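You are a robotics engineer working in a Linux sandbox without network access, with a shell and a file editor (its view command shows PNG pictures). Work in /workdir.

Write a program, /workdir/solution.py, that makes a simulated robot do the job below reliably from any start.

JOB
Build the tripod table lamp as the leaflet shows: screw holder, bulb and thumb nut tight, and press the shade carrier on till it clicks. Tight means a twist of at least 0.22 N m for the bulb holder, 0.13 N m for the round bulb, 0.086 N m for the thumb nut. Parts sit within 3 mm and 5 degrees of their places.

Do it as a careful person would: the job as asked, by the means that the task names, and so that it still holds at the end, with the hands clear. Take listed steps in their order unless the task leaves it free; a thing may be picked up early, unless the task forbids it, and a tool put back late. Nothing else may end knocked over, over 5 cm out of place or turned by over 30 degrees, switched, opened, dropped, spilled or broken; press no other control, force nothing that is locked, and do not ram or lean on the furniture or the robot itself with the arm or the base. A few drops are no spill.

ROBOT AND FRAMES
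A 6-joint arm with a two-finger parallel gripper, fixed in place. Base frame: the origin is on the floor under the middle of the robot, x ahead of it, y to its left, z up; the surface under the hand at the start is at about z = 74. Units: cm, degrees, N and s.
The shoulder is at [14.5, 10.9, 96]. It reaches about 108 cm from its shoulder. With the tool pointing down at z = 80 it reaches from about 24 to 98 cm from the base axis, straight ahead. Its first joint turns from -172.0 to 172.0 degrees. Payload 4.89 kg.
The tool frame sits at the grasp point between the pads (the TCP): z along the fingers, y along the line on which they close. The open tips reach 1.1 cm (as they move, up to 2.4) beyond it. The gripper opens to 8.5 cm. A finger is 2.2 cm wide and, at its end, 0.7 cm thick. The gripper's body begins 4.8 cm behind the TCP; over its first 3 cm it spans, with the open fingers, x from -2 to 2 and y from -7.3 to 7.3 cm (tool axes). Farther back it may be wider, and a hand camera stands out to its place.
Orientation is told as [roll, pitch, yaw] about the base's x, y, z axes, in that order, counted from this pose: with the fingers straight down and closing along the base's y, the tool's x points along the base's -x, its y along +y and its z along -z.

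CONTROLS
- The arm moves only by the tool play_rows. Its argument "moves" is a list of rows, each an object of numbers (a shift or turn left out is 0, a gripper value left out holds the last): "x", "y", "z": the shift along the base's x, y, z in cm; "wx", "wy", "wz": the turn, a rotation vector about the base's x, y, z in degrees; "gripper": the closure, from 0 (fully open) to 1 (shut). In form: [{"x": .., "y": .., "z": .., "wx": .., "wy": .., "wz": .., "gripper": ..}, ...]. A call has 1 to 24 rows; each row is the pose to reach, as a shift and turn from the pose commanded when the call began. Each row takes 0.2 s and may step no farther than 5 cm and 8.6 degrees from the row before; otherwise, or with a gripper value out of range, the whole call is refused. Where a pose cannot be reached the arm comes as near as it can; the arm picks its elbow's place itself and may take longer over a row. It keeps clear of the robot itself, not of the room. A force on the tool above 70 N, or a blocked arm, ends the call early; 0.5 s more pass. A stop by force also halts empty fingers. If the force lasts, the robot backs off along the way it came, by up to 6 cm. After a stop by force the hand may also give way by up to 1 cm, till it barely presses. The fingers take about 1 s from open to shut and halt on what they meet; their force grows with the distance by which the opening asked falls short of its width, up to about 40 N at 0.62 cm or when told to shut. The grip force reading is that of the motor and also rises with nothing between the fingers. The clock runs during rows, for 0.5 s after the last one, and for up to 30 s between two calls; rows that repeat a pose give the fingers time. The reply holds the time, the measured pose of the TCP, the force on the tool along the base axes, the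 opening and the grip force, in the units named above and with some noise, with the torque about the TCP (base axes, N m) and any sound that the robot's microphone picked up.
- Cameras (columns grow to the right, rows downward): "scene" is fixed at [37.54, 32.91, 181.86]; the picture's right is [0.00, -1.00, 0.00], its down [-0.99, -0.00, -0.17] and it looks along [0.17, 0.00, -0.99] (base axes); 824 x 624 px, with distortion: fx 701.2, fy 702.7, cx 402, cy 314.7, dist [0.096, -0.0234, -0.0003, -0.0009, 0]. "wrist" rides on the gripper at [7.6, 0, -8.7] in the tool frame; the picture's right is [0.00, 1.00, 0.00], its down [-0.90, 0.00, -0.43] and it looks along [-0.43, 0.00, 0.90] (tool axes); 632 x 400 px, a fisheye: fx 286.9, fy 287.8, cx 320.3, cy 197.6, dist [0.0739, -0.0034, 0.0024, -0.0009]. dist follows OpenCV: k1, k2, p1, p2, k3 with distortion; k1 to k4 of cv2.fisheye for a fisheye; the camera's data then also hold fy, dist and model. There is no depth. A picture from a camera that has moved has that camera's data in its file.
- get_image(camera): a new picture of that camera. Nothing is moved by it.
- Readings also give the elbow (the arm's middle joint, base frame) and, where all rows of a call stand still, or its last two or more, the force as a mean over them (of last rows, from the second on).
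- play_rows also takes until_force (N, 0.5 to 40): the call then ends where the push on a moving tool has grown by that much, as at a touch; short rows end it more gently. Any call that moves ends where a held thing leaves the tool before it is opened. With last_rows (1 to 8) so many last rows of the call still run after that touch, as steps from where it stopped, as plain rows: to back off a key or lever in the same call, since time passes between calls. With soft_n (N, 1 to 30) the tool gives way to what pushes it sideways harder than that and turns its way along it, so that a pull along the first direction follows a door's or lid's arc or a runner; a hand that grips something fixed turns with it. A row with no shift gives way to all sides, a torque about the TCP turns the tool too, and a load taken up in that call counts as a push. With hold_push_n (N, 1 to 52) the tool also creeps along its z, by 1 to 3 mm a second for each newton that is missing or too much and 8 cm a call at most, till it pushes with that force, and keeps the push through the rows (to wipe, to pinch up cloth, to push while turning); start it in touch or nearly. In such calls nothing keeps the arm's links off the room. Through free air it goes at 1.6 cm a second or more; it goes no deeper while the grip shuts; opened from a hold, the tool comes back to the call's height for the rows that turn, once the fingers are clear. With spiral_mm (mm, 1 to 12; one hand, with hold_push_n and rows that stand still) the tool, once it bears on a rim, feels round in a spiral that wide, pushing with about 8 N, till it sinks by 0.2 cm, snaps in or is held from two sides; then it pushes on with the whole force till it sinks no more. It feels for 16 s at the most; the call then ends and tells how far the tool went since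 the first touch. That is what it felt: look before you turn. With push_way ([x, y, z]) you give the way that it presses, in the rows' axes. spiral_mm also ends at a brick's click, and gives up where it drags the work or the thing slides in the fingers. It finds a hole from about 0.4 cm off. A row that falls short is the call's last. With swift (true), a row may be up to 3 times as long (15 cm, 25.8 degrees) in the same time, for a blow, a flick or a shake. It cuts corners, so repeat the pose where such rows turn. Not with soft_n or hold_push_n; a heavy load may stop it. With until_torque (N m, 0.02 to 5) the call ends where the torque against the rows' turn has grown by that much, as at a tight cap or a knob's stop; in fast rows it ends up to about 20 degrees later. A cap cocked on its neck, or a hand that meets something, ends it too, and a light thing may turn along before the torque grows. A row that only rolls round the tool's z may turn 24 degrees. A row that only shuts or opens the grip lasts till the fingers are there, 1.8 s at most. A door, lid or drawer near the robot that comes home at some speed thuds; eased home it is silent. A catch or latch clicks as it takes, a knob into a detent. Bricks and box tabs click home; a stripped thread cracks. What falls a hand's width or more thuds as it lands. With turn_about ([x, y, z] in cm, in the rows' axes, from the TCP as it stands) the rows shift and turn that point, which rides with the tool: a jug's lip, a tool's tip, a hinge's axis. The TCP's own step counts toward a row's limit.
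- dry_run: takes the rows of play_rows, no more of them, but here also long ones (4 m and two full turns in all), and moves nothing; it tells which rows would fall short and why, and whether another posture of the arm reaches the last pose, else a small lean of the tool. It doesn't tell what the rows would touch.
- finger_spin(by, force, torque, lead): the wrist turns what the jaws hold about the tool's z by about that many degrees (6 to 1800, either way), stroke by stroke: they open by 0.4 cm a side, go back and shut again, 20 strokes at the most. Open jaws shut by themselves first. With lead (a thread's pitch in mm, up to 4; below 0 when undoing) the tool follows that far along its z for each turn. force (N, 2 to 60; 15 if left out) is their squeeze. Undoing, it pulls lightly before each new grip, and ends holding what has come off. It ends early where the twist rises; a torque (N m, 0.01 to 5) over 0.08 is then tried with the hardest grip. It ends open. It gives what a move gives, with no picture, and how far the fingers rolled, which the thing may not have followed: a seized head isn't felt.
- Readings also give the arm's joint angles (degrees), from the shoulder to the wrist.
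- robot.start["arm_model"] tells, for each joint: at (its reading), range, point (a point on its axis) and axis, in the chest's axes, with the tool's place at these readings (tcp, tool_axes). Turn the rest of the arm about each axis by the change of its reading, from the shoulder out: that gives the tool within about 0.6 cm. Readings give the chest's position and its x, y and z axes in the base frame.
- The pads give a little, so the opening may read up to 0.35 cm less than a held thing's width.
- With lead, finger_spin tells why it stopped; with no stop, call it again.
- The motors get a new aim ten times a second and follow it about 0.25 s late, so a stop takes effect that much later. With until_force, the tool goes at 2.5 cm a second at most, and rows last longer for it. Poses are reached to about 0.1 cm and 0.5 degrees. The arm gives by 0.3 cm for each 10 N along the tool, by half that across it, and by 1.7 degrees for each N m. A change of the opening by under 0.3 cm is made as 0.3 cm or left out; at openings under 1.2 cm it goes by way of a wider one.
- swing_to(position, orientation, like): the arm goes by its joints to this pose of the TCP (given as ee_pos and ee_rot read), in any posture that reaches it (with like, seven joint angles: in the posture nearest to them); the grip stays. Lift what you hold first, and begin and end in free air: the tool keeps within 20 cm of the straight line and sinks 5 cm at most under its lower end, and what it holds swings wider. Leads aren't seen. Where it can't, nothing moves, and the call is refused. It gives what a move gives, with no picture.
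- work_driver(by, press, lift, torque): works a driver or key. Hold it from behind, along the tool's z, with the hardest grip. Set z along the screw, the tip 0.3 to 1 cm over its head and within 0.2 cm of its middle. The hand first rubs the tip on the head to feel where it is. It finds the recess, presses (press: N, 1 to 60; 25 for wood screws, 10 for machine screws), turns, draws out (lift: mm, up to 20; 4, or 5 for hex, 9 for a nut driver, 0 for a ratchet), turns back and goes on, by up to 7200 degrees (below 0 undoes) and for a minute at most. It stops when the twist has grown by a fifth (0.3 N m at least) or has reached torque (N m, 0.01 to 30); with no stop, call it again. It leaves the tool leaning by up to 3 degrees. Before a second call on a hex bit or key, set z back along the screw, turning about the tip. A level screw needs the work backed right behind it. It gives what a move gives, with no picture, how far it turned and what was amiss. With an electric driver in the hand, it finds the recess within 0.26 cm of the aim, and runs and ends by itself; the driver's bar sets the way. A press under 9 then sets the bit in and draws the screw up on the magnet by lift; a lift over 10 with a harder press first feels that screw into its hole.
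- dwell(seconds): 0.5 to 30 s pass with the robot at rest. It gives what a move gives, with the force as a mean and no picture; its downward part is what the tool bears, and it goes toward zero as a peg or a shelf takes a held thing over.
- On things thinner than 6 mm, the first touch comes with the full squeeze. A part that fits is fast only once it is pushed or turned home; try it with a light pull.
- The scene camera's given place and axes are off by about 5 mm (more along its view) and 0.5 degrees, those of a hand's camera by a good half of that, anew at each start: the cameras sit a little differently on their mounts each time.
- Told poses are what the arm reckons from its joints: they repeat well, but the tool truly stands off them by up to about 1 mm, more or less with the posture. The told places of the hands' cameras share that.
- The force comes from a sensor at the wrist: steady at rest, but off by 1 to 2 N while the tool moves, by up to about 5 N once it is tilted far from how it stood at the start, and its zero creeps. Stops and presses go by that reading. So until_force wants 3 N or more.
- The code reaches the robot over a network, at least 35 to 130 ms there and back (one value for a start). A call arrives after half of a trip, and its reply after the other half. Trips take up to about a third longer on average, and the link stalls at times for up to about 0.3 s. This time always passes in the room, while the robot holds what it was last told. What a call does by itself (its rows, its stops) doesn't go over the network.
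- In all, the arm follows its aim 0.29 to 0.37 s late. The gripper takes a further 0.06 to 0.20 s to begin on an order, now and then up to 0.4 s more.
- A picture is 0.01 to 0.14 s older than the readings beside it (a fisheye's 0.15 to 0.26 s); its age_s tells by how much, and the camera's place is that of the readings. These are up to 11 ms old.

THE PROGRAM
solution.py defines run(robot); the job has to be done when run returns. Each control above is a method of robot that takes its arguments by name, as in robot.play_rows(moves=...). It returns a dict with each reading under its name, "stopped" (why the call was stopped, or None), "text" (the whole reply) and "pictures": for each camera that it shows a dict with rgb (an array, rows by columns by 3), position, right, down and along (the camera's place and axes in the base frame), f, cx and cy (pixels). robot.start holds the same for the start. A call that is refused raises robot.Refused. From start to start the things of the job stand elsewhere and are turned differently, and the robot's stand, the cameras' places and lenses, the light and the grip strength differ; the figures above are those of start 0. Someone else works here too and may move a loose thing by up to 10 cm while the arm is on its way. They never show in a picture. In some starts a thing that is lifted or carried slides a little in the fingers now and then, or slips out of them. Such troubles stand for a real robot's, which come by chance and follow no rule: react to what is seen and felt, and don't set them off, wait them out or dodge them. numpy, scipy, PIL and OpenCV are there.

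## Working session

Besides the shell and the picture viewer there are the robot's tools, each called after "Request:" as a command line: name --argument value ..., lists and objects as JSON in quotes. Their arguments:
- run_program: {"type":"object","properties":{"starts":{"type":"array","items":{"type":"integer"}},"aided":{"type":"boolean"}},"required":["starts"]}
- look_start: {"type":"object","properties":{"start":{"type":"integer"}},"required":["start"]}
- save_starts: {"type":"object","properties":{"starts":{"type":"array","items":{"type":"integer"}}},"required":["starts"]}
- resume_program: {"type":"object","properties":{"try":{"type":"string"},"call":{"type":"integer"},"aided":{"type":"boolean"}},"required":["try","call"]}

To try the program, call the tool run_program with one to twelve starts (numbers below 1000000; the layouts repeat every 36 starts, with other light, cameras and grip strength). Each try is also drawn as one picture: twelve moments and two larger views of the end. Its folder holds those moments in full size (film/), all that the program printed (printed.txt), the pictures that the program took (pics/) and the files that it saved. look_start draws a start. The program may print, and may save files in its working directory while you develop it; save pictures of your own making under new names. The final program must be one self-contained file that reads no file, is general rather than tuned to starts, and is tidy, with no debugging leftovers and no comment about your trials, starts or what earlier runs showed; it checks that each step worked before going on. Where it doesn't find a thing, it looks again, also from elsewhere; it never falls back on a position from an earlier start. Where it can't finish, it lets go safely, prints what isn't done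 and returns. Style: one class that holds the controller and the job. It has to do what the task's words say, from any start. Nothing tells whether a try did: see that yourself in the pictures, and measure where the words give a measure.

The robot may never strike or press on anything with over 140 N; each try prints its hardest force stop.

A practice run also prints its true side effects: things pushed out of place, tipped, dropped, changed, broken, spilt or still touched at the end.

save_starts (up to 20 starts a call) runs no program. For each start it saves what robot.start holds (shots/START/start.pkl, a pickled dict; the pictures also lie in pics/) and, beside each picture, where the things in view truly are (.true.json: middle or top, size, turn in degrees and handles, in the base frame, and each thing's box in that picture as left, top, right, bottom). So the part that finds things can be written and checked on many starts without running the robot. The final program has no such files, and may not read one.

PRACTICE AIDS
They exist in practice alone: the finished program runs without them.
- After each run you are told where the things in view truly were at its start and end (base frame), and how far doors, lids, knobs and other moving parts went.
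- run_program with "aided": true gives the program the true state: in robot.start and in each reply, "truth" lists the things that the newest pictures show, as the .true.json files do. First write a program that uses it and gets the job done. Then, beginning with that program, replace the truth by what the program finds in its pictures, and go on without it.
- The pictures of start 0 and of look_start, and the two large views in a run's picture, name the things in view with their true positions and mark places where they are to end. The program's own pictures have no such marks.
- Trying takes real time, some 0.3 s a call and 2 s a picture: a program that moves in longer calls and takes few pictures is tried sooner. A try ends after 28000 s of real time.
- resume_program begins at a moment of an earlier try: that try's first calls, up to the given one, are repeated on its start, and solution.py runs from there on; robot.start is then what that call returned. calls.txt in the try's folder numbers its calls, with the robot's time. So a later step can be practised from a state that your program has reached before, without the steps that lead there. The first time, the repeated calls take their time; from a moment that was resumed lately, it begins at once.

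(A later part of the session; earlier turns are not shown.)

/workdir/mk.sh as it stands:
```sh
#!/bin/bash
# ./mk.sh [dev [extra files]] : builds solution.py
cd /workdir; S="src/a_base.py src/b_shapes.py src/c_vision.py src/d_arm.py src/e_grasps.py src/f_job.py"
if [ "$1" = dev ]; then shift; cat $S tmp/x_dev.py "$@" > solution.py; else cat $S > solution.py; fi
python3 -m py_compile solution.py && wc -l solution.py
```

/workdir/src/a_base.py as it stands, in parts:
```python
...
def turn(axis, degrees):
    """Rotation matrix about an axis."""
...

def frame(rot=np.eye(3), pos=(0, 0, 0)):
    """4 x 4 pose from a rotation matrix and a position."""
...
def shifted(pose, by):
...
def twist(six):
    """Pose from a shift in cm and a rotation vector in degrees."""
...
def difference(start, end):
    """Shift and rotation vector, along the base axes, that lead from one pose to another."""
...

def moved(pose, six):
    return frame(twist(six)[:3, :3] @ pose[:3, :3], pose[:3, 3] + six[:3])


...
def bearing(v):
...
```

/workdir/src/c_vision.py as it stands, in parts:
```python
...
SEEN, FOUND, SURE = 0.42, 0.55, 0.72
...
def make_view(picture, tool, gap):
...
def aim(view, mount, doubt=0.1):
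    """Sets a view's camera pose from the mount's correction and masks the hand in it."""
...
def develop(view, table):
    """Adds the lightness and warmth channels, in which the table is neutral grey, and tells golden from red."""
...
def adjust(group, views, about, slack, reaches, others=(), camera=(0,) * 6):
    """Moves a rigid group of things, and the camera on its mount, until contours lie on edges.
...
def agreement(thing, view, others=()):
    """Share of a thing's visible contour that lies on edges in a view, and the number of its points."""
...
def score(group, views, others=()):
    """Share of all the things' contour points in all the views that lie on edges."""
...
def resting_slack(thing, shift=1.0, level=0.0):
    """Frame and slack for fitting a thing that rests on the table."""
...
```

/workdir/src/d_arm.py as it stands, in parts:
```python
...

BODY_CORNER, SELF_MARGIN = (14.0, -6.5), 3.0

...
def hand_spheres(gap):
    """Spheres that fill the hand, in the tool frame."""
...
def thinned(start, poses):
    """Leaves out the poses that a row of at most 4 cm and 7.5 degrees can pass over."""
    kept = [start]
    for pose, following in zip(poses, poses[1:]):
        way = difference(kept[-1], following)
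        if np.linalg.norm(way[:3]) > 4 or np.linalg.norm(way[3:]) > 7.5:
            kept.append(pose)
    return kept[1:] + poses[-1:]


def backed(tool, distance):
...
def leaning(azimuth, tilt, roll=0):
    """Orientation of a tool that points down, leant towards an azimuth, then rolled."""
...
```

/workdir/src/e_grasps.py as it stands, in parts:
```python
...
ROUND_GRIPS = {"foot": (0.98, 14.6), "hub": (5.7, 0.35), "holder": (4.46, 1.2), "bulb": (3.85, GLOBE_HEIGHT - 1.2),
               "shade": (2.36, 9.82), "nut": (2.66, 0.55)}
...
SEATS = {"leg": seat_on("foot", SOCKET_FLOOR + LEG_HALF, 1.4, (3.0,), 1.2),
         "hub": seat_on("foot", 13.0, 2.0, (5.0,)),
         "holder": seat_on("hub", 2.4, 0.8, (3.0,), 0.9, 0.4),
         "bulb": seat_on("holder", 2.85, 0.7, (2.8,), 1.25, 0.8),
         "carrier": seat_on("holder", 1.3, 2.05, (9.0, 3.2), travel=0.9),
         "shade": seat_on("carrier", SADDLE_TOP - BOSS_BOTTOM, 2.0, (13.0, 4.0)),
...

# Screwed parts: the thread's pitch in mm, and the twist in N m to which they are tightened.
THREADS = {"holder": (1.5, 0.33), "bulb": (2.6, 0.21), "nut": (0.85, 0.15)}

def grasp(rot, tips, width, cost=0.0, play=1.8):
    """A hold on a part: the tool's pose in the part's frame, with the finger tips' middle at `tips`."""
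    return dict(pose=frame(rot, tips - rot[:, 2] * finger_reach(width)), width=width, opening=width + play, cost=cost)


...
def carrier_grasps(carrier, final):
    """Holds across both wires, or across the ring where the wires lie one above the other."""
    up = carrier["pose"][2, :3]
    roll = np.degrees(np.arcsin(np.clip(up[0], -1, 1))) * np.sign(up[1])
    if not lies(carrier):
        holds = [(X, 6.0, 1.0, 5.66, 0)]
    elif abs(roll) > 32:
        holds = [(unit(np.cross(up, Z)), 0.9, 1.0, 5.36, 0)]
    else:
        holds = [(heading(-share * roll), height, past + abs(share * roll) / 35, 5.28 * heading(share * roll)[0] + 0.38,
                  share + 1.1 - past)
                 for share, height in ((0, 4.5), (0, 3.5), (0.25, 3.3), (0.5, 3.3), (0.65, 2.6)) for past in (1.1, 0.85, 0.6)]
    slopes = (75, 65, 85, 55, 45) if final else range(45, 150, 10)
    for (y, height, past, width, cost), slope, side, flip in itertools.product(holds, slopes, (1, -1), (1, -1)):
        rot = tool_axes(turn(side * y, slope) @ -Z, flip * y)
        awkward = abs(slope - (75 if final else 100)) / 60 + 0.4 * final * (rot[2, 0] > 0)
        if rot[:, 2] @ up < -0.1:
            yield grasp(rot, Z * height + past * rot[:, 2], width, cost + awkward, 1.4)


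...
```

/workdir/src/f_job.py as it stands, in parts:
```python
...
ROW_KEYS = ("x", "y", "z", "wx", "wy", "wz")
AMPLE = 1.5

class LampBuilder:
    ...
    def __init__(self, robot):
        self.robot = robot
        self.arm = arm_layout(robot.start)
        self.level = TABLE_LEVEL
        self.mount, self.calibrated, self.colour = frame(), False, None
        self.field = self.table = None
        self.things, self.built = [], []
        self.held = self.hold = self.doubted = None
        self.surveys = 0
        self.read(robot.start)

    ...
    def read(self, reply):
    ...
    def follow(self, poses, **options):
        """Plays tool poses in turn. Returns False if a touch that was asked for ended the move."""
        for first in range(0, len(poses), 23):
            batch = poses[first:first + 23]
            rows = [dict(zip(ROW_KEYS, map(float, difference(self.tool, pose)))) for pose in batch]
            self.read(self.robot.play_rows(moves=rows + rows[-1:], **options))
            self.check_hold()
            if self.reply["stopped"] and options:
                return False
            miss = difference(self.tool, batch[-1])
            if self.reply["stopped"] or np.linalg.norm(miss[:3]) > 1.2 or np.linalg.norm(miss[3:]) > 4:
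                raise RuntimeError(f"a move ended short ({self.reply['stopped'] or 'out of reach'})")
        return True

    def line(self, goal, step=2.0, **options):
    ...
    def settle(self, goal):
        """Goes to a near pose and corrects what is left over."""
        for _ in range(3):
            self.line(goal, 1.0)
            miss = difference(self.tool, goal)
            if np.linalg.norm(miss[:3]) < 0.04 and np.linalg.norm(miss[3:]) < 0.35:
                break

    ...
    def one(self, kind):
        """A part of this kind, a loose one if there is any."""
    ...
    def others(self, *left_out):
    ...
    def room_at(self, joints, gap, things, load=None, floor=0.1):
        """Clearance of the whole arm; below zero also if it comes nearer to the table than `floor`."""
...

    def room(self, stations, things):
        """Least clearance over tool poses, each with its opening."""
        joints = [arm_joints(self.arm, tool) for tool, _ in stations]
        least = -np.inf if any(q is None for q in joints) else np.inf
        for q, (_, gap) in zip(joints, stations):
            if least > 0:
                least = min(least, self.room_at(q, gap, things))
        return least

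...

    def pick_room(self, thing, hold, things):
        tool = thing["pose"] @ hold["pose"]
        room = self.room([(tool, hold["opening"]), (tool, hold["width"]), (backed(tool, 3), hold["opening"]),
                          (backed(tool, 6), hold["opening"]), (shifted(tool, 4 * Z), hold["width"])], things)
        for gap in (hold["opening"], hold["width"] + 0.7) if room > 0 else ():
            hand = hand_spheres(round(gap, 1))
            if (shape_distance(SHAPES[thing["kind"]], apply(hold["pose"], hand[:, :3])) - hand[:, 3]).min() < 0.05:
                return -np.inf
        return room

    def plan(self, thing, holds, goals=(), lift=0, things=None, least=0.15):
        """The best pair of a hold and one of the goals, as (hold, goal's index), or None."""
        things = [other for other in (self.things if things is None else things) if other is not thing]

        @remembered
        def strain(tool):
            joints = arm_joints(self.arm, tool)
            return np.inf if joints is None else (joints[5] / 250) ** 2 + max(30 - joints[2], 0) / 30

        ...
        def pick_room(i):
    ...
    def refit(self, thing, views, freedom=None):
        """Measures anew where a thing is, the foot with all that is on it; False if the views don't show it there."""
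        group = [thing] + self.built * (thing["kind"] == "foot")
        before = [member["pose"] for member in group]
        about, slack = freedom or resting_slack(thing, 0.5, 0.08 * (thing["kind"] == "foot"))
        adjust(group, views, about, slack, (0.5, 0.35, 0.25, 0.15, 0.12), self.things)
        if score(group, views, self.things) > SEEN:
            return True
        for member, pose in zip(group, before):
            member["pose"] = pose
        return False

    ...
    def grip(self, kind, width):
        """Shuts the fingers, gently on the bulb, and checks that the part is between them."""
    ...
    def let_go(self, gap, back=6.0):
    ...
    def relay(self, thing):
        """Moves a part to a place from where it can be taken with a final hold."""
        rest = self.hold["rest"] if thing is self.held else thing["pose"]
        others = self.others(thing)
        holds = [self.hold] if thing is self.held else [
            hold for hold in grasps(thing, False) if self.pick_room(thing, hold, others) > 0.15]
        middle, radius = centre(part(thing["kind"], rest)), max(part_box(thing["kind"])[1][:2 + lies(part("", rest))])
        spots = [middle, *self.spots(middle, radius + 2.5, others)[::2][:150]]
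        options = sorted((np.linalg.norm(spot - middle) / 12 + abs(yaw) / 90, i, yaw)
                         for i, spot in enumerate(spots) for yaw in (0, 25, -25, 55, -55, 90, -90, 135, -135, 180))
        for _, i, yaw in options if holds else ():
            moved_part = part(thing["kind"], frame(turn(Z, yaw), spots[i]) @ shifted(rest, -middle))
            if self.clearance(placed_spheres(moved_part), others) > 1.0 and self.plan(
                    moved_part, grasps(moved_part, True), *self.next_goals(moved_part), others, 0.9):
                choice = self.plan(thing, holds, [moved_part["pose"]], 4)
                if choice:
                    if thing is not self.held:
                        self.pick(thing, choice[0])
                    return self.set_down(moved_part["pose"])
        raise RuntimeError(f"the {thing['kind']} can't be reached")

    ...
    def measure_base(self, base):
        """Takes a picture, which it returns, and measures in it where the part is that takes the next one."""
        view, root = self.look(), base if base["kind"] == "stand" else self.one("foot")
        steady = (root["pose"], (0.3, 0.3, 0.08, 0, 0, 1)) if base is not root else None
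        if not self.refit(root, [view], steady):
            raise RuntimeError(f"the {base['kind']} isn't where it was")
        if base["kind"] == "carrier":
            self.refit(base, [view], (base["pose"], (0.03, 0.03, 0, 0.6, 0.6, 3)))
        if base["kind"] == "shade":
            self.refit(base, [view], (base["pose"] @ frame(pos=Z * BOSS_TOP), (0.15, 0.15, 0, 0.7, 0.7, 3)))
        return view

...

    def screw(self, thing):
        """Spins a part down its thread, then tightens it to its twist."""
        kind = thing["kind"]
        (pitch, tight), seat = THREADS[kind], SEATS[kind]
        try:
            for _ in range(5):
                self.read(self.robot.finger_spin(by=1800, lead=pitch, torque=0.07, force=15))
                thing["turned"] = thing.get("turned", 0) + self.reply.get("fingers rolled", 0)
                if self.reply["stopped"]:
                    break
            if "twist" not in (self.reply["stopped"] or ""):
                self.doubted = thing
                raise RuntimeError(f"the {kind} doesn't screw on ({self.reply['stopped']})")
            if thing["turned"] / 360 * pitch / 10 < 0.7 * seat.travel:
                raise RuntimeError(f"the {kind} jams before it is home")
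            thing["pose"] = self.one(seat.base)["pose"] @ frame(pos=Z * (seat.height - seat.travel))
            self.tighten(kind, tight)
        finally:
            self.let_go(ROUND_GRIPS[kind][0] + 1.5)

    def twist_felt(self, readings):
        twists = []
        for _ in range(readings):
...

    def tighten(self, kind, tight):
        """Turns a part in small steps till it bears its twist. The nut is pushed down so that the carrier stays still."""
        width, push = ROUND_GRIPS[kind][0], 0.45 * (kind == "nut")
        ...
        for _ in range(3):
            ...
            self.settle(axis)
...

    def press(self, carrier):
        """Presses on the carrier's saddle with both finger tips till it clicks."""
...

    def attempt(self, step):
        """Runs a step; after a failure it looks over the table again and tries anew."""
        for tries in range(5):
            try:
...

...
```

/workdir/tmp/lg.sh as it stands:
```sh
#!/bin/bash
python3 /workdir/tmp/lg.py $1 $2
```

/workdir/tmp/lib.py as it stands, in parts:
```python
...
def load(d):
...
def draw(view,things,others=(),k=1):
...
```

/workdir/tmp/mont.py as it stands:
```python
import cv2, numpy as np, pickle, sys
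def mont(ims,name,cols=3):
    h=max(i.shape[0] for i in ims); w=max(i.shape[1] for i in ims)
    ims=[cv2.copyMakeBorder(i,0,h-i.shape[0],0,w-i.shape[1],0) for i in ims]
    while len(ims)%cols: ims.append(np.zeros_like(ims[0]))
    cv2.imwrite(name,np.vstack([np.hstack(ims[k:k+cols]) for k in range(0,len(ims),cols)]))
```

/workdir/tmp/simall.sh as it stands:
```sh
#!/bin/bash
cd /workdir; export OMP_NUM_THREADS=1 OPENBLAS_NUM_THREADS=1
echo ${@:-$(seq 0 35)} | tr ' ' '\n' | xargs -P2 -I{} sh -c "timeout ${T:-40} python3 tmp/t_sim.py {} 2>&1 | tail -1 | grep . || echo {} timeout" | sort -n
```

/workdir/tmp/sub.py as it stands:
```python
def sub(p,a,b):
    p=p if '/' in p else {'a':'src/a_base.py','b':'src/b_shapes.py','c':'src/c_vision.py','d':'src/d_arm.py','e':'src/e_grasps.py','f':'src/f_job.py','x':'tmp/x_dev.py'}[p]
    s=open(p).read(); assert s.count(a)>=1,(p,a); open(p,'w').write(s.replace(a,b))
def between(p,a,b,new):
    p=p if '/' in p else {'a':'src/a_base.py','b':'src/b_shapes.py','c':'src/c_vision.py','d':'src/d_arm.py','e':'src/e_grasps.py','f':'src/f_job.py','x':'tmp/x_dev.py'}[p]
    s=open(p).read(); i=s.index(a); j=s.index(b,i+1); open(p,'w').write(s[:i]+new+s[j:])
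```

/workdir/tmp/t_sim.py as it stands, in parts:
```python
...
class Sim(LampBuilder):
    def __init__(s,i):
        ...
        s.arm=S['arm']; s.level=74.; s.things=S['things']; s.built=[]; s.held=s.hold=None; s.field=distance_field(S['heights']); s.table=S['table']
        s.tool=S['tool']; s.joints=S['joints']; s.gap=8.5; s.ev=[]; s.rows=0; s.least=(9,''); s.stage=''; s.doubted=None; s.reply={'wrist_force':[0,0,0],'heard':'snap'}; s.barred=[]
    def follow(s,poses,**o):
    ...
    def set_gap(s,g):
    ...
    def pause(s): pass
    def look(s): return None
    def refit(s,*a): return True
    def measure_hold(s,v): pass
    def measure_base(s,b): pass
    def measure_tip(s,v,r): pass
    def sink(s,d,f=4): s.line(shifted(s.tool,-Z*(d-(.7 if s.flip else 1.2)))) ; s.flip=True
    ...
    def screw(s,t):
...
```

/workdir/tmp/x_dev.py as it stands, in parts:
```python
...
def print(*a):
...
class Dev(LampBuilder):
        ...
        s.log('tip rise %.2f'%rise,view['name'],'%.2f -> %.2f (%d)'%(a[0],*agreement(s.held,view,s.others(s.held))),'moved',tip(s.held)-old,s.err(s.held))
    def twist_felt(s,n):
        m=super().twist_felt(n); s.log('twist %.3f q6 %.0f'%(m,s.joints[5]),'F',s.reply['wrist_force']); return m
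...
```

```bash
cd /workdir && tmp/lg.sh 037 10 | sed -n '151,400p' | grep -v "pick \|held gap\|insert " | cut -c1-130 | awk '/twist/{t=t" "$3"@"$5; next} {if(t)print t; t=""; print}'; for s in 11 15; do echo; tmp/lg.sh 037 $s | grep -A400 "fit carrier" | grep  "sinks\|twist\|tip \|Trouble\|fit [a-z]*$" | cut -c1-130 | awk '/twist/{t=t" "$3"@"$5; next} {if(t)print t; t=""; print} END{print t}'; done
```

```text
 665 refit foot [110] OK .79 moved [-.14 -.16 -. . . .] err [-.26 -.17 .1] tilt .0/0 yaw -.3
 665 hold carrier 110 .57 -> .86 (322) in tool [-.02 .1 -.08 -.18 -.64 .09] err [-.15 -.12 .04] tilt .9/1
 672 refit foot [111] OK .72 moved [.01 -. -.05 . . .01] err [-.24 -.18 .05] tilt .0/0 yaw -.3
 672 hold carrier 111 .84 -> .85 (291) in tool [. .01 -.02 -.01 -.06 .02] err [-.16 -.17 .08] tilt .2/0
 sinks z 92.46 90.92 90.00
 687 refit carrier [112] OK .86 moved [.11 .15 -.32 1.61 -.53 .01] err [-.19 -.1 .1] tilt 1.7/1
 687 press carrier
 [699] play_rows {heard: snap} gap .91
700 fit shade
 704 refit shade [113] OK .72 moved [-.03 -.07 . . . -.06] err [-.15 .04 -.01] tilt .0/0
 715 refit foot [114] OK .57 moved [.11 .15 .01 . . .2] err [-.14 -.03 .05] tilt .0/0 yaw -.1
 715 refit carrier [114] OK .61 moved [. -.01 . .17 -.13 .91] err [-.15 -.05 .03] tilt .2/0
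 715 hold shade 114 .67 -> .84 (878) in tool [-.02 .04 -.1 .05 .09 -.08] err [-.16 -.06 .07] tilt .3/0
 721 refit foot [115] OK .57 moved [.01 . -.01 . . -.33] err [-.13 -.02 .05] tilt .0/0 yaw -.4
 721 refit carrier [115] OK .75 moved [-. .01 . .05 .03 -.26] err [-.14 -.05 .03] tilt .2/0
 721 hold shade 115 .84 -> .84 (877) in tool [.01 .01 -.01 .04 .04 -.09] err [-.09 -.1 .03] tilt .3/0
 sinks z 90.04
 734 refit shade [116] OK .85 moved [-.02 .04 .01 .14 -.06 .32] err [-.07 -.02 .02] tilt .4/0
734 fit nut
 738 refit nut [117] OK .81 moved [. -.07 . . . .] err [-.13 -.04 .] tilt .0/0
 749 refit foot [118] OK .75 moved [-.02 -. .06 . . .28] err [-.15 -.03 .11] tilt .0/0 yaw -.1
 749 refit shade [118] OK .92 moved [-.03 .01 -. .01 -.03 .01] err [-.09 -.04 .07] tilt .3/0
 749 hold nut 118 .59 -> .72 (37) in tool [.04 .08 . -. -. .] err [-.14 -.08 .11] tilt .6/1
 sinks z 101.49
 757 refit foot [119] OK .76 moved [. .01 -. . . -.04] err [-.14 -.01 .1] tilt .0/0 yaw -.2
 757 refit shade [119] OK .91 moved [-.01 . -. -.02 . .07] err [-.1 -.03 .06] tilt .2/0
 757 tip rise -.03 119 .65 -> .63 (39) moved [-.01 .01 -.02] err [-.13 -.1 .07] tilt .7/1
 sinks z 101.28
 765 centre [-.04 -.1 .04 .59 .25 .]
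 765 screw nut
 [766] finger_spin {fingers rolled: 1040.0, strokes: 7} gap 4.03
 [767] finger_spin {fingers rolled: 900.0, strokes: 6} gap 4.03
 [768] finger_spin {stopped: TWIST, fingers rolled: 227.0, strokes: 4} gap 4.03
 768 tighten nut .15
 .020@-40 .065@-34 .080@-28 .080@-26 .090@-24 .090@-22 .107@-20 .112@-18 .117@-16 .122@-14 .117@-12 .118@-10 .128@-8 .138@-6 .138@-4 .143@-2 .125@-0 .140@2 .143@4 .140@6 .120@8 .128@10 .120@12 .115@14 .120@16 .112@20 .128@28 .135@30 .152@32 .147@34 .155@36 .168@38 .158@40 .152@42 .058@-40 .140@-36 .155@-34 .140@-32 .168@-14 .183@-12 .165@-10 .178@-8 .168@-6 .165@-4 .168@-2 .178@-0 .183@2 .190@4 .180@6 .178@8 .183@10 .188@12 .190@14 .193@16 .178@18 .183@20 .198@22 .183@24 .190@26 .185@28 .193@30 .195@32 .207@34 .195@36 .195@38 .203@40 .193@42 .188@44 .078@-40 .175@-36 .173@-34 .175@-32 .185@-14 .193@-12 .195@-10 .190@-8 .198@-6 .203@-4 .220@-2 .210@0 .210@2 .220@4 .207@6 .205@8 .203@10 .203@12 .210@14 .220@16 .220@18 .175@20 .212@22 .215@24 .200@26 .205@28 .222@30 .217@32 .215@34 .215@36 .215@38 .237@40
1307 withdraw
The lamp is built.
real 1253 s cpu 59 s mem 343 MB


605 fit carrier
 sinks z 90.21
652 fit shade
 sinks z 89.98
687 fit nut
 sinks z 101.31
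 708 tip rise .04 79 .62 -> .66 (35) moved [.03 -.04 .03] err [.07 -.11 .03] tilt .3/0
 sinks z 101.19
 -.002@-40 .045@-28 .043@-26 .052@-24 .065@-22 .073@-20 .077@-18 .075@-16 .085@-14 .098@-12 .077@-10 .072@-8 .085@-6 .090@-4 .075@-3 .073@-0 .103@8 .098@10 .105@12 .102@14 .110@16 .110@18 .112@19 .120@21 .120@24 .115@26 .110@28 .118@30 .117@32 .125@34 .102@36 .128@38 .128@40 .128@42 .138@43 .008@-40 .138@-36 .125@-34 .122@-32 .128@-31 .125@-28 .125@-26 .117@-24 .140@-22 .145@-20 .158@-18 .142@-17 .152@-14 .145@-12 .152@-11 .135@-8 .143@-6 .152@-4 .143@-3 .160@-0

626 fit carrier
 sinks z 92.59 92.46 92.54 92.65 92.49 90.75 90.00
697 fit shade
Trouble: the fingers missed the shade.
745 fit shade
 sinks z 90.12
778 fit nut
 sinks z 101.44
 801 tip rise .03 78 .66 -> .68 (39) moved [-.03 -. .04] err [.09 -.03 .1] tilt 1.2/1
 sinks z 101.30
 -.006@-40 .040@-28 .048@-24 .043@-22 .045@-20 .043@-18 .055@-16 .053@-14 .080@-12 .075@-10 .073@-8 .077@-6 .080@-4 .090@-2 .105@0 .080@2 .072@4 .083@6 .080@8 .100@10 .085@12 .107@14 .110@16 .105@18 .120@20 .098@22 .105@24 .102@26 .103@28 .107@30 .110@32 .130@34 .117@36 .115@38 .115@40 .117@42 .100@44 .010@-39 .095@-35 .107@-34 .098@-32 .120@-15 .128@-14 .130@-11 .145@-10 .135@-8 .138@-6 .147@-4 .155@-2 .150@0 .138@2 .143@4 .155@6 .145@8 .138@10 .150@12 .142@14 .168@16
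```

```bash
cd /workdir && cat > tmp/ov.py <<'E'
# overlay of the state at the NEXT shot (after the fits) : ov.py RUN START idx..
exec(open('tmp/lib.py').read())
S=pickle.load(open(f'runs/{sys.argv[1]}_start{sys.argv[2]}/shots.pkl','rb')); ims=[]
for i in map(int,sys.argv[3:]):
    p=S[i]; st=p['state']; v=make_view(p,p['tool'],p['gap']); v['name']=p['name']; aim(v,st['mount']); develop(v,st['colour'])
    th=st['things']; foot=[t for t in th if t['kind']=='foot'][0]; g=[foot]+[th[j] for j in st['built']]
    adjust(g,[v],*resting_slack(foot,.5,.08),(.5,.35,.25,.15,.12),th)
    print(i,[(t['kind'],'%.2f/%d'%agreement(t,v,th)) for t in g])
    ims.append(draw(v,th,th,k=float(os.environ.get('K',1.5))))
mont(ims,'tmp/m.png',min(2,len(ims)))
E
python3 tmp/ov.py 037 10 68 71 74 77
```

```text
68 [('foot', '0.97/229'), ('leg', '0.65/8'), ('leg', '0.15/126'), ('leg', '0.05/126')]
71 [('foot', '0.97/212'), ('leg', '0.00/0'), ('leg', '0.16/129'), ('leg', '0.05/129')]
74 [('foot', '0.97/185'), ('leg', '0.00/0'), ('leg', '0.15/86'), ('leg', '0.10/80'), ('hub', '0.22/79')]
77 [('foot', '0.97/168'), ('leg', '0.00/0'), ('leg', '0.08/69'), ('leg', '0.05/69'), ('hub', '0.08/38'), ('holder', '0.74/186')]
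```

View /workdir/tmp/m.png

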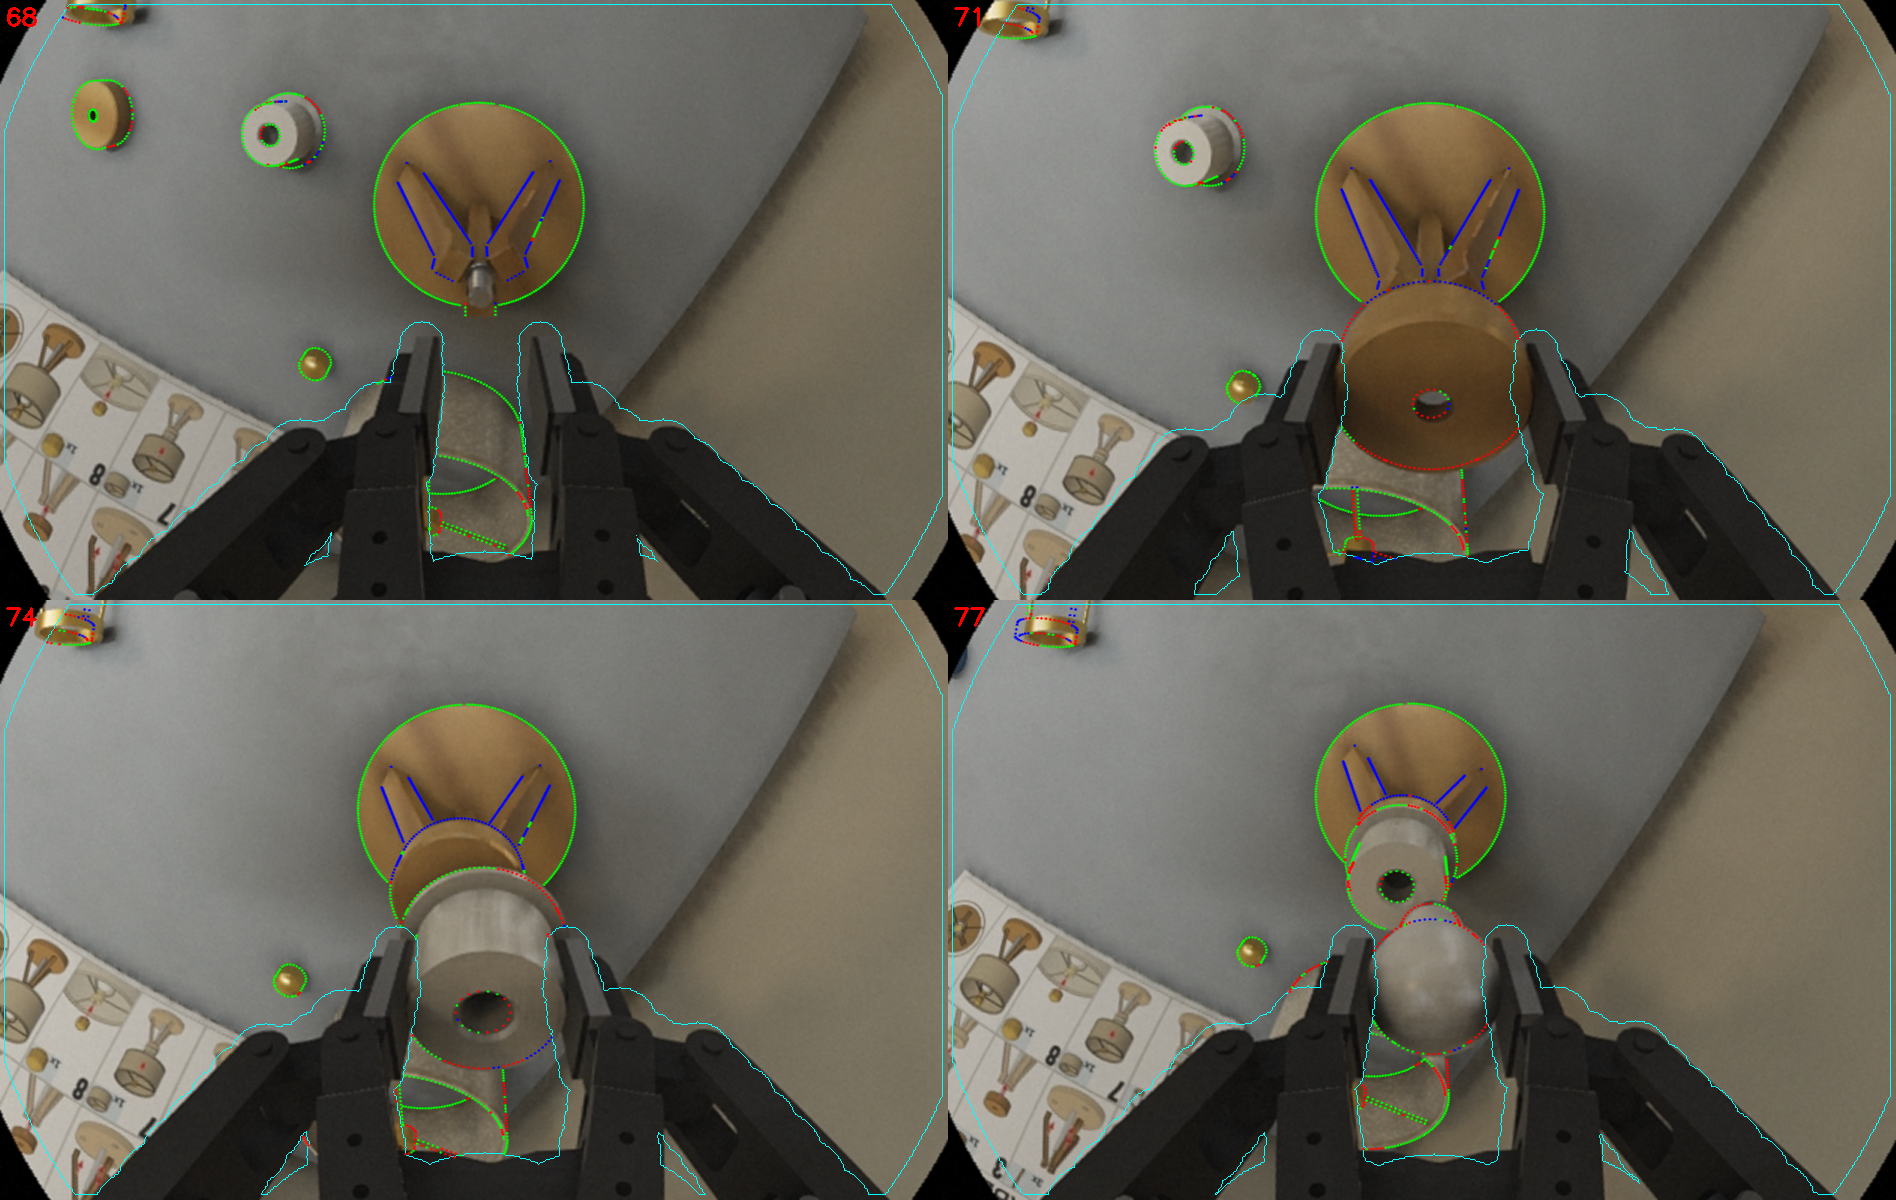

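```bash
cd /workdir && export OMP_NUM_THREADS=1 OPENBLAS_NUM_THREADS=1; python3 - <<'E'
exec(open('tmp/sub.py').read())
sub('f','        if score(group, views, self.things) > SEEN:\n','        if any(score(members, views, self.things) > SEEN for members in ([thing], group)):\n')
sub('e','cost=0.0, play=1.8):','cost=0.0):')
sub('e','opening=width + play','opening=width + 1.3')
sub('e','cost + awkward, 1.4)','cost + awkward)')
sub('f','AMPLE = 1.5','SCANT, AMPLE = 0.35, 1.5')
sub('f','things=None, least=0.15):','things=None, least=SCANT):')
sub('f','self.pick_room(thing, hold, others) > 0.15','self.pick_room(thing, hold, others) > SCANT')
sub('f','self.things, self.built = [], []','self.things, self.built, self.barred = [], [], []')
sub('f','''        tool = thing["pose"] @ hold["pose"]
        room = self.room(''','''        tool = thing["pose"] @ hold["pose"]
        if any(alike(tool, barred, 0.8, 14) for barred in self.barred):
            return -np.inf
        room = self.room(''')
sub('a','''def moved(pose, six):''','''def alike(a, b, distance, degrees):
    way = difference(a, b)
    return np.linalg.norm(way[:3]) < distance and np.linalg.norm(way[3:]) < degrees


def moved(pose, six):''')
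sub('f','''            miss = difference(self.tool, batch[-1])
            if self.reply["stopped"] or np.linalg.norm(miss[:3]) > 1.2 or np.linalg.norm(miss[3:]) > 4:
''','''            if self.reply["stopped"] or not alike(self.tool, batch[-1], 1.2, 4):
''')
sub('f','''            miss = difference(self.tool, goal)
            if np.linalg.norm(miss[:3]) < 0.04 and np.linalg.norm(miss[3:]) < 0.35:
''','''            if alike(self.tool, goal, 0.04, 0.35):
''')
sub('d','''        way = difference(kept[-1], following)
        if np.linalg.norm(way[:3]) > 4 or np.linalg.norm(way[3:]) > 7.5:
''','''        if not alike(kept[-1], following, 4, 7.5):
''')
sub('f','''        tool = thing["pose"] @ hold["pose"]
        self.line(backed(tool, 3))
        if not self.line(tool, 0.4, until_force=6):
''','''        tool = thing["pose"] @ hold["pose"]
        if self.pick_room(thing, hold, self.others(thing, *self.built * (thing["kind"] == "foot")), -0.05) < 0.1:
            raise RuntimeError(f"the {thing['kind']} doesn't lie as it seemed")
        self.line(backed(tool, 3))
        if not self.line(tool, 0.4, until_force=6):
            self.barred.append(tool)
''')
sub('f','''    def room(self, stations, things):''','''    def room(self, stations, things, floor=0.1):''')
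sub('f','''least = min(least, self.room_at(q, gap, things))''','''least = min(least, self.room_at(q, gap, things, floor=floor))''')
sub('f','''    def pick_room(self, thing, hold, things):''','''    def pick_room(self, thing, hold, things, floor=0.1):''')
sub('f','''(shifted(tool, 4 * Z), hold["width"])], things)''','''(shifted(tool, 4 * Z), hold["width"])], things, floor)''')
sub('d','BODY_CORNER, SELF_MARGIN = (14.0, -6.5), 3.0','BODY_CORNER, BODY_RADIUS, SELF_MARGIN = (14.0, -6.5), 20.0, 3.0')
sub('d','''        return None
    hand = hand_spheres(round(gap, 1))
    hand = hand if''','''        return None
    if any(np.hypot(*(joint - arm["base"])[:2]) < BODY_RADIUS for joint in (first, second, third)):
        return None
    hand = hand_spheres(round(gap, 1))
    hand = hand if''')
sub('f','(0.3, 0.3, 0.08, 0, 0, 1)','(0.3, 0.3, 0.08, 0, 0, 2)')
between('e','# Screwed parts','def grasp(','''# Screwed parts: the thread's pitch in mm, the twist in N m to which they are tightened, and how far in cm
# the hand bears down meanwhile, so that what lies beneath doesn't turn along.
THREADS = {"holder": (1.5, 0.33, 0.5), "bulb": (2.6, 0.2, 0.25), "nut": (0.85, 0.15, 0.45)}


''')
between('f','    def screw(self, thing):','    def twist_felt','''    def screw(self, thing):
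        """Spins a part down its thread, then tightens it to its twist."""
        kind = thing["kind"]
        pitch, seat = THREADS[kind][0], SEATS[kind]
        try:
            for _ in range(8):
                self.read(self.robot.finger_spin(by=1800, lead=pitch, torque=0.07, force=15))
                thing["turned"] = thing.get("turned", 0) + self.reply.get("fingers rolled", 0)
                stop = self.reply["stopped"]
                if stop and "twist" not in stop:
                    self.doubted = thing
                    raise RuntimeError(f"the {kind} doesn't screw on ({stop})")
                if stop and thing["turned"] / 360 * pitch / 10 > 0.8 * seat.travel:
                    break
            else:
                raise RuntimeError(f"the {kind} doesn't screw home")
            thing["pose"] = self.one(seat.base)["pose"] @ frame(pos=Z * (seat.height - seat.travel))
            self.tighten(kind)
        finally:
            self.let_go(ROUND_GRIPS[kind][0] + 1.5)

''')
between('f','    def tighten(self','    def press(','''    def tighten(self, kind):
        """Turns a part in small steps till it bears its twist."""
        width, (_, tight, push) = ROUND_GRIPS[kind][0], THREADS[kind]
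        axis = frame(leaning(bearing(-self.tool[:3, 0]) + self.joints[5] + 60, 0), self.tool[:3, 3])
        for _ in range(4):
            self.set_gap(width + 1.0)
            self.settle(axis)
            idle = self.twist_felt(5)
            self.grip(kind, width)
            self.line(shifted(self.tool, -push * Z))
            while self.joints[5] < 60:
                felt = self.reply["ft_torque"][2] - idle
                if felt > tight and self.twist_felt(4) - idle > tight:
                    return
                self.line(self.tool @ frame(turn(Z, 2.5 if felt > 0.6 * tight and kind != "nut" else 5)))
        raise RuntimeError(f"the {kind} doesn't get tight")

''')
sub('f','for tries in range(5):','for tries in range(7):')
sub('tmp/t_sim.py',"s.doubted=None;","s.doubted=None;")
E
T=90 tmp/simall.sh | cut -c1-120 | awk '{printf "%s | ", $0} END{print ""}' | sed 's/ rows//g; s/foot //g'; ./mk.sh dev
```

```text
0 OK 8s 1062 0/-80; relay nut 5; 5/0 | 1 OK 8s 1122 0/-120; relay nut 16; 28/0 | 2 OK 5s 971 relay leg 2; 0/-60 | 3 OK 13s 1004 relay leg 0; 2/-100; 18/0 | 4 OK 6s 844 0/-100 | 5 OK 9s 1053 0/120; 6/0 | 6 OK 8s 922 9/0 | 7 OK 9s 1065 0/-140; relay carrier 0; 28/0 | 8 OK 7s 991 0/40; 0/-80 | 9 OK 7s 1095 0/20; 0/-60; 28/0 | 10 OK 10s 1020 0/-40; 0/120; 2/0 | 11 OK 9s 1110 0/-40; 0/40; 0/-80; relay bulb 13; 7/0 | 12 OK 8s 1070 2/-40; 0/-120; 3/0 | 13 OK 11s 940 8/0 | 14 OK 7s 954 6/20; 0/-120 | 15 OK 9s 1127 0/20; 0/60; relay holder 7; 4/0 | 16 OK 8s 971 0/-40; 0/-120; 3/0 | 17 OK 9s 979 0/-80; 2/0 | 18 OK 8s 966 1/60; 0/-120 | 19 OK 7s 952 0/-20; 0/-80 | 20 OK 11s 1092 0/-40; 0/-120; 28/0^ | 21 OK 7s 873 0/-20; 0/-120 | 22 OK 10s 1117 relay leg 0; 0/-100; relay holder 17; relay nut 22; 24/0 | 23 OK 9s 1111 2/-100; relay bulb 0; 3/0 | 24 OK 9s 1114 0/40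; 0/-120; relay bulb 26; 17/0 | 25 OK 12s 1102 0/60; 3/20; relay shade 29; relay nut 15; 11/0 | 26 OK 11s 971 0/20; 0/-60; relay holder 8; 21/0 | 27 OK 8s 1056 0/20; 0/-60; 3/0 | 28 OK 6s 926 0/-40 | 29 OK 9s 979 0/-20; 0/120; 2/0 | 30 OK 6s 1038 0/20; relay leg 0; relay nut 9 | 31 OK 8s 965 0/-100; 14/0 | 32 OK 7s 1017 0/20; 0/-100; relay bulb 0 | 33 FAIL 3 4s 607 0/-40; 0/-120; ** the carrier can't be reached | 34 OK 10s 929 0/60; 4/-120; 2/0 | 35 OK 10s 934 2/0; 2/-60; 2/0 | 
1885 solution.py
```

```bash
cd /workdir && export OMP_NUM_THREADS=1 OPENBLAS_NUM_THREADS=1; python3 - <<'E'
exec(open('tmp/sub.py').read())
sub('f','SCANT, AMPLE = 0.35, 1.5','BARE, SCANT, AMPLE = 0.15, 0.35, 1.5')
sub('f','self.pick_room(thing, hold, others) > SCANT','self.pick_room(thing, hold, others) > BARE')
sub('f','self.plan(thing, holds, [moved_part["pose"]], 4)','self.plan(thing, holds, [moved_part["pose"]], 4, least=BARE)')
E
T=90 tmp/simall.sh 33 30 22 | cut -c1-120 ; ./mk.sh dev
```

```text
22 OK 10s 1117 rows relay leg 0; foot 0/-100; relay holder 17; relay nut 22; foot 24/0
30 OK 6s 1038 rows foot 0/20; relay leg 0; relay nut 9
33 OK 12s 1230 rows foot 0/-40; foot 0/-120; relay carrier 26; foot 39/0^
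1885 solution.py
```

Request:
run_program --starts '[28,33,12,23,24,34]' --aided true

```text
start 28: the program ran to its end; ended at 2957 s after 1872 calls; force stops 0; side effects: none; picture: runs/040_start28/film.png
truly, at the start (base frame, cm): lamp foot middle [37.8, 56.9, 82.1], turned -45.0 degrees; lamp leg middle [50.9, 50.8, 74.7], turned -28.0 degrees; lamp leg middle [62.4, 48.4, 74.7], turned -42.0 degrees; lamp leg middle [70.1, 43.9, 74.7], turned -42.0 degrees; lamp hub middle [45.6, 68.4, 75.0], turned -166.0 degrees; drum shade middle [30.7, 90.3, 79.3], turned -48.0 degrees; bulb holder middle [21.5, 51.2, 75.8], turned -114.0 degrees; round bulb middle [28.9, 45.8, 75.5], turned 158.0 degrees; shade carrier middle [26.0, 62.5, 76.7], turned 61.0 degrees; thumb nut middle [5.5, 57.2, 75.2], turned 22.0 degrees
truly, at the end (base frame, cm): lamp foot middle [37.9, 57.0, 82.1], turned -80.0 degrees; lamp leg middle [34.5, 56.9, 81.6], turned -170.0 degrees; lamp leg middle [39.0, 60.2, 81.6], turned -110.0 degrees; lamp leg middle [40.0, 54.4, 81.6], turned 130.0 degrees; lamp hub middle [45.4, 68.3, 75.0], turned -163.0 degrees; drum shade middle [30.7, 90.3, 79.3], turned -48.0 degrees; bulb holder middle [21.5, 51.2, 75.8], turned -114.0 degrees; round bulb middle [56.7, 29.4, 77.8], turned 175.0 degrees; shade carrier middle [25.7, 61.9, 75.8], turned 55.0 degrees; thumb nut middle [5.5, 57.2, 75.2], turned 22.0 degrees
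Trouble: the hub doesn't go on.
Trouble: the hub doesn't go on.
Trouble: the hub doesn't go on.
Trouble: the hub doesn't go on.
Trouble: the hub doesn't go on.
Trouble: the hub doesn't go on.
Trouble: the hub doesn't go on.
Not done: hub, holder, bulb, carrier, shade, nut.
real 1340 s cpu 44 s mem 353 MB

start 33: the program ran to its end; ended at 1999 s after 1214 calls; force stops 0; side effects: none; picture: runs/040_start33/film.png
truly, at the start (base frame, cm): lamp foot middle [32.1, 78.1, 82.1], turned -46.0 degrees; lamp leg middle [52.6, 71.6, 74.7], turned -48.0 degrees; lamp leg middle [58.0, 65.5, 74.7], turned -48.0 degrees; lamp leg middle [62.2, 56.5, 74.7], turned -53.0 degrees; lamp hub middle [38.9, 53.8, 75.0], turned -167.0 degrees; drum shade middle [12.1, 85.9, 79.3], turned 131.0 degrees; bulb holder middle [25.8, 58.1, 75.8], turned -57.0 degrees; round bulb middle [47.2, 60.4, 75.5], turned 55.0 degrees; shade carrier middle [37.5, 90.7, 75.8], turned -140.0 degrees; thumb nut middle [20.5, 67.2, 75.2], turned -16.0 degrees; block letter middle [56.9, 39.2, 77.4], turned -45.0 degrees; block letter middle [62.6, 33.6, 77.4], turned -45.0 degrees; block letter middle [68.2, 27.9, 77.4], turned -45.0 degrees; bulb stand middle [53.4, 47.0, 75.0], turned -45.0 degrees; block letter middle [63.3, 45.6, 77.4], turned -45.0 degrees; block letter middle [68.9, 40.0, 77.4], turned -45.0 degrees
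truly, at the end (base frame, cm): lamp foot middle [32.2, 78.2, 82.1], turned -90.0 degrees; lamp leg middle [34.0, 75.3, 81.6], turned 118.0 degrees; lamp leg middle [34.0, 81.1, 81.6], turned -120.0 degrees; lamp leg middle [18.2, 77.1, 74.7], turned -32.0 degrees; lamp hub middle [38.9, 53.8, 75.0], turned -167.0 degrees; drum shade middle [12.1, 85.9, 79.3], turned 131.0 degrees; bulb holder middle [25.8, 58.1, 75.8], turned -57.0 degrees; round bulb middle [47.2, 60.4, 75.5], turned 55.0 degrees; shade carrier middle [37.7, 90.8, 75.8], turned -140.0 degrees; thumb nut middle [20.5, 67.2, 75.2], turned -16.0 degrees
Trouble: the leg slipped out of the fingers.
Trouble: the leg doesn't go on.
Trouble: the leg doesn't go on.
Trouble: the leg doesn't go on.
Trouble: the leg slipped out of the fingers.
Trouble: the leg can't be reached.
Trouble: the leg can't be reached.
Trouble: the leg can't be reached.
Trouble: the leg can't be reached.
Trouble: the leg can't be reached.
Trouble: the leg can't be reached.
Trouble: the leg can't be reached.
Not done: leg 3, placing the foot, hub, holder, bulb, carrier, shade, nut.
real 822 s cpu 57 s mem 440 MB

start 12: the program ran to its end; ended at 780 s after 472 calls; force stops 0; side effects: none; picture: runs/040_start12/film.png
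truly, at the start (base frame, cm): lamp foot middle [47.9, 68.3, 82.1], turned -59.0 degrees; lamp leg middle [60.0, 56.9, 74.7], turned -49.0 degrees; lamp leg middle [68.1, 53.0, 74.7], turned -46.0 degrees; lamp leg middle [72.0, 46.2, 74.7], turned -39.0 degrees; lamp hub middle [41.7, 48.4, 75.0], turned 103.0 degrees; drum shade middle [33.8, 84.8, 79.3], turned 133.0 degrees; bulb holder middle [41.4, 33.4, 75.8], turned 175.0 degrees; round bulb middle [84.6, 52.4, 75.5], turned 1.0 degrees; shade carrier middle [32.2, 52.1, 75.8], turned -34.0 degrees; thumb nut middle [11.1, 66.3, 75.2], turned 132.0 degrees
truly, at the end (base frame, cm): lamp foot middle [48.0, 62.0, 82.1], turned -9.0 degrees; lamp leg middle [60.0, 56.9, 74.7], turned -49.0 degrees; lamp leg middle [68.1, 53.0, 74.7], turned -46.0 degrees; lamp leg middle [47.6, 58.6, 81.6], turned 81.0 degrees; lamp hub middle [41.7, 48.4, 75.0], turned 103.0 degrees; drum shade middle [33.8, 84.8, 79.3], turned 133.0 degrees; bulb holder middle [41.4, 33.4, 75.8], turned 175.0 degrees; round bulb middle [84.6, 52.4, 75.5], turned 1.0 degrees; shade carrier middle [31.8, 51.6, 75.7], turned -35.0 degrees; lamp leaflet middle [70.7, 78.0, 87.3], turned -45.0 degrees; bulb stand middle [64.0, 36.4, 75.0], turned -45.0 degrees; block letter middle [67.5, 28.6, 77.4], turned -45.0 degrees; block letter middle [73.9, 35.0, 77.4], turned -45.0 degrees
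Trouble: the foot isn't where it was seen.
Trouble: the leg doesn't go on.
Trouble: no free way for the arm.
Trouble: too few places to look from.
Trouble: too few places to look from.
Trouble: too few places to look from.
Trouble: too few places to look from.
Trouble: too few places to look from.
Trouble: too few places to look from.
Trouble: no free way for the arm.
Not done: leg 2, leg 3, placing the foot, hub, holder, bulb, carrier, shade, nut.
real 383 s cpu 45 s mem 297 MB

start 23: the program ran to its end; ended at 1643 s after 900 calls; force stops 0; side effects: none; picture: runs/040_start23/film.png
truly, at the start (base frame, cm): lamp foot middle [46.5, 68.4, 82.1], turned -102.0 degrees; lamp leg middle [62.4, 58.5, 74.7], turned -45.0 degrees; lamp leg middle [67.9, 53.7, 74.7], turned -45.0 degrees; lamp leg middle [73.2, 48.4, 74.7], turned -45.0 degrees; lamp hub middle [52.7, 37.6, 75.0], turned 63.0 degrees; drum shade middle [29.3, 93.5, 79.3], turned 133.0 degrees; bulb holder middle [41.0, 43.9, 75.8], turned -129.0 degrees; round bulb middle [83.2, 54.2, 75.5], turned 124.0 degrees; shade carrier middle [29.8, 56.3, 75.8], turned 11.0 degrees; thumb nut middle [28.2, 70.9, 75.2], turned 174.0 degrees; bulb stand middle [64.0, 36.4, 75.0], turned -45.0 degrees; block letter middle [67.5, 28.6, 77.4], turned -45.0 degrees; block letter middle [73.9, 35.0, 77.4], turned -45.0 degrees; block letter middle [73.2, 23.0, 77.4], turned -45.0 degrees
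truly, at the end (base frame, cm): lamp foot middle [48.1, 64.1, 82.1], turned 145.0 degrees; lamp leg middle [44.7, 64.4, 81.6], turned -5.0 degrees; lamp leg middle [49.5, 61.0, 81.6], turned 115.0 degrees; lamp leg middle [50.0, 66.9, 81.6], turned 55.0 degrees; lamp hub middle [48.0, 64.0, 88.0], turned 99.0 degrees; drum shade middle [29.3, 93.5, 79.3], turned 133.0 degrees; bulb holder middle [37.4, 58.9, 75.8], turned -173.0 degrees; round bulb middle [63.8, 36.3, 77.8], turned -177.0 degrees; shade carrier middle [29.8, 56.3, 75.8], turned 11.0 degrees; thumb nut middle [28.2, 70.9, 75.2], turned 174.0 degrees
Trouble: the leg isn't where it was.
Trouble: the leg slipped out of the fingers.
Trouble: the leg can't be reached.
Trouble: the leg can't be reached.
Trouble: the leg can't be reached.
Trouble: the holder slipped out of the fingers.
Trouble: the holder wasn't found.
Trouble: the holder wasn't found.
Trouble: the holder wasn't found.
Trouble: the holder wasn't found.
Trouble: the holder wasn't found.
Trouble: the holder wasn't found.
Not done: holder, bulb, carrier, shade, nut.
real 692 s cpu 80 s mem 456 MB

start 24: the program ran to its end; ended at 1684 s after 827 calls; force stops 0; side effects: none; picture: runs/040_start24/film.png
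truly, at the start (base frame, cm): lamp foot middle [49.1, 76.5, 82.1], turned -20.0 degrees; lamp leg middle [60.4, 65.8, 74.7], turned -32.0 degrees; lamp leg middle [68.6, 61.6, 74.7], turned -42.0 degrees; lamp leg middle [72.2, 54.3, 74.7], turned -42.0 degrees; lamp hub middle [37.8, 65.5, 75.0], turned 11.0 degrees; drum shade middle [30.0, 92.4, 79.3], turned -24.0 degrees; bulb holder middle [44.2, 48.7, 75.8], turned 78.0 degrees; round bulb middle [85.6, 65.6, 75.5], turned -31.0 degrees; shade carrier middle [22.1, 60.7, 75.8], turned 159.0 degrees; thumb nut middle [34.5, 55.2, 75.2], turned -31.0 degrees; block letter middle [67.5, 35.7, 77.4], turned -45.0 degrees; bulb stand middle [64.0, 43.5, 75.0], turned -45.0 degrees; block letter middle [73.9, 42.1, 77.4], turned -45.0 degrees; block letter middle [73.2, 30.1, 77.4], turned -45.0 degrees; block letter middle [79.5, 36.4, 77.4], turned -45.0 degrees; block letter middle [78.8, 24.4, 77.4], turned -45.0 degrees
truly, at the end (base frame, cm): lamp foot middle [54.0, 60.0, 82.1], turned -96.0 degrees; lamp leg middle [50.7, 60.4, 81.6], turned -6.0 degrees; lamp leg middle [56.1, 62.7, 81.6], turned -124.0 degrees; lamp leg middle [55.4, 56.9, 81.6], turned 114.0 degrees; lamp hub middle [54.0, 60.0, 88.0], turned 4.0 degrees; drum shade middle [54.1, 60.1, 95.3], turned -155.0 degrees; round bulb middle [54.0, 60.0, 94.4], turned 6.0 degrees; shade carrier middle [54.1, 60.0, 95.4], turned 86.0 degrees; thumb nut middle [54.1, 60.0, 101.8], turned -156.0 degrees
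Trouble: the foot isn't where it was seen.
The lamp is built.
real 855 s cpu 46 s mem 292 MB

start 34: the program ran to its end; ended at 1498 s after 708 calls; force stops 0; side effects: none; picture: runs/040_start34/film.png
truly, at the start (base frame, cm): lamp foot middle [31.4, 67.8, 82.1], turned -153.0 degrees; lamp leg middle [44.7, 59.5, 74.7], turned -54.0 degrees; lamp leg middle [51.8, 55.0, 74.7], turned -46.0 degrees; lamp leg middle [60.0, 51.9, 74.7], turned -50.0 degrees; lamp hub middle [35.8, 35.4, 75.0], turned -39.0 degrees; drum shade middle [16.6, 83.8, 79.3], turned 136.0 degrees; bulb holder middle [31.6, 46.4, 75.8], turned 108.0 degrees; round bulb middle [45.0, 33.9, 77.8], turned -57.0 degrees; shade carrier middle [10.5, 62.0, 75.8], turned 37.0 degrees; thumb nut middle [24.1, 55.2, 75.2], turned -179.0 degrees; block letter middle [53.4, 28.6, 77.4], turned -45.0 degrees; bulb stand middle [45.0, 33.9, 75.0], turned -57.0 degrees; block letter middle [59.0, 23.0, 77.4], turned -45.0 degrees; block letter middle [64.7, 17.3, 77.4], turned -45.0 degrees; block letter middle [59.8, 35.0, 77.4], turned -45.0 degrees; block letter middle [65.4, 29.3, 77.4], turned -45.0 degrees
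truly, at the end (base frame, cm): lamp foot middle [31.5, 68.0, 82.1], turned -158.0 degrees; lamp leg middle [34.8, 67.5, 81.6], turned -6.0 degrees; lamp leg middle [29.4, 65.4, 81.6], turned 52.0 degrees; lamp leg middle [30.2, 71.1, 81.6], turned -68.0 degrees; lamp hub middle [31.5, 68.1, 88.0], turned -32.0 degrees; drum shade middle [31.4, 68.0, 95.3], turned 48.0 degrees; bulb holder middle [31.5, 68.0, 90.8], turned 76.0 degrees; round bulb middle [31.5, 68.0, 94.4], turned -35.0 degrees; shade carrier middle [31.5, 68.0, 95.4], turned 104.0 degrees; thumb nut middle [31.5, 68.0, 101.7], turned 143.0 degrees; bulb stand middle [45.0, 33.9, 75.0], turned -57.0 degrees
Trouble: the leg slipped out of the fingers.
Trouble: the leg slipped out of the fingers.
The lamp is built.
real 765 s cpu 43 s mem 296 MB
```

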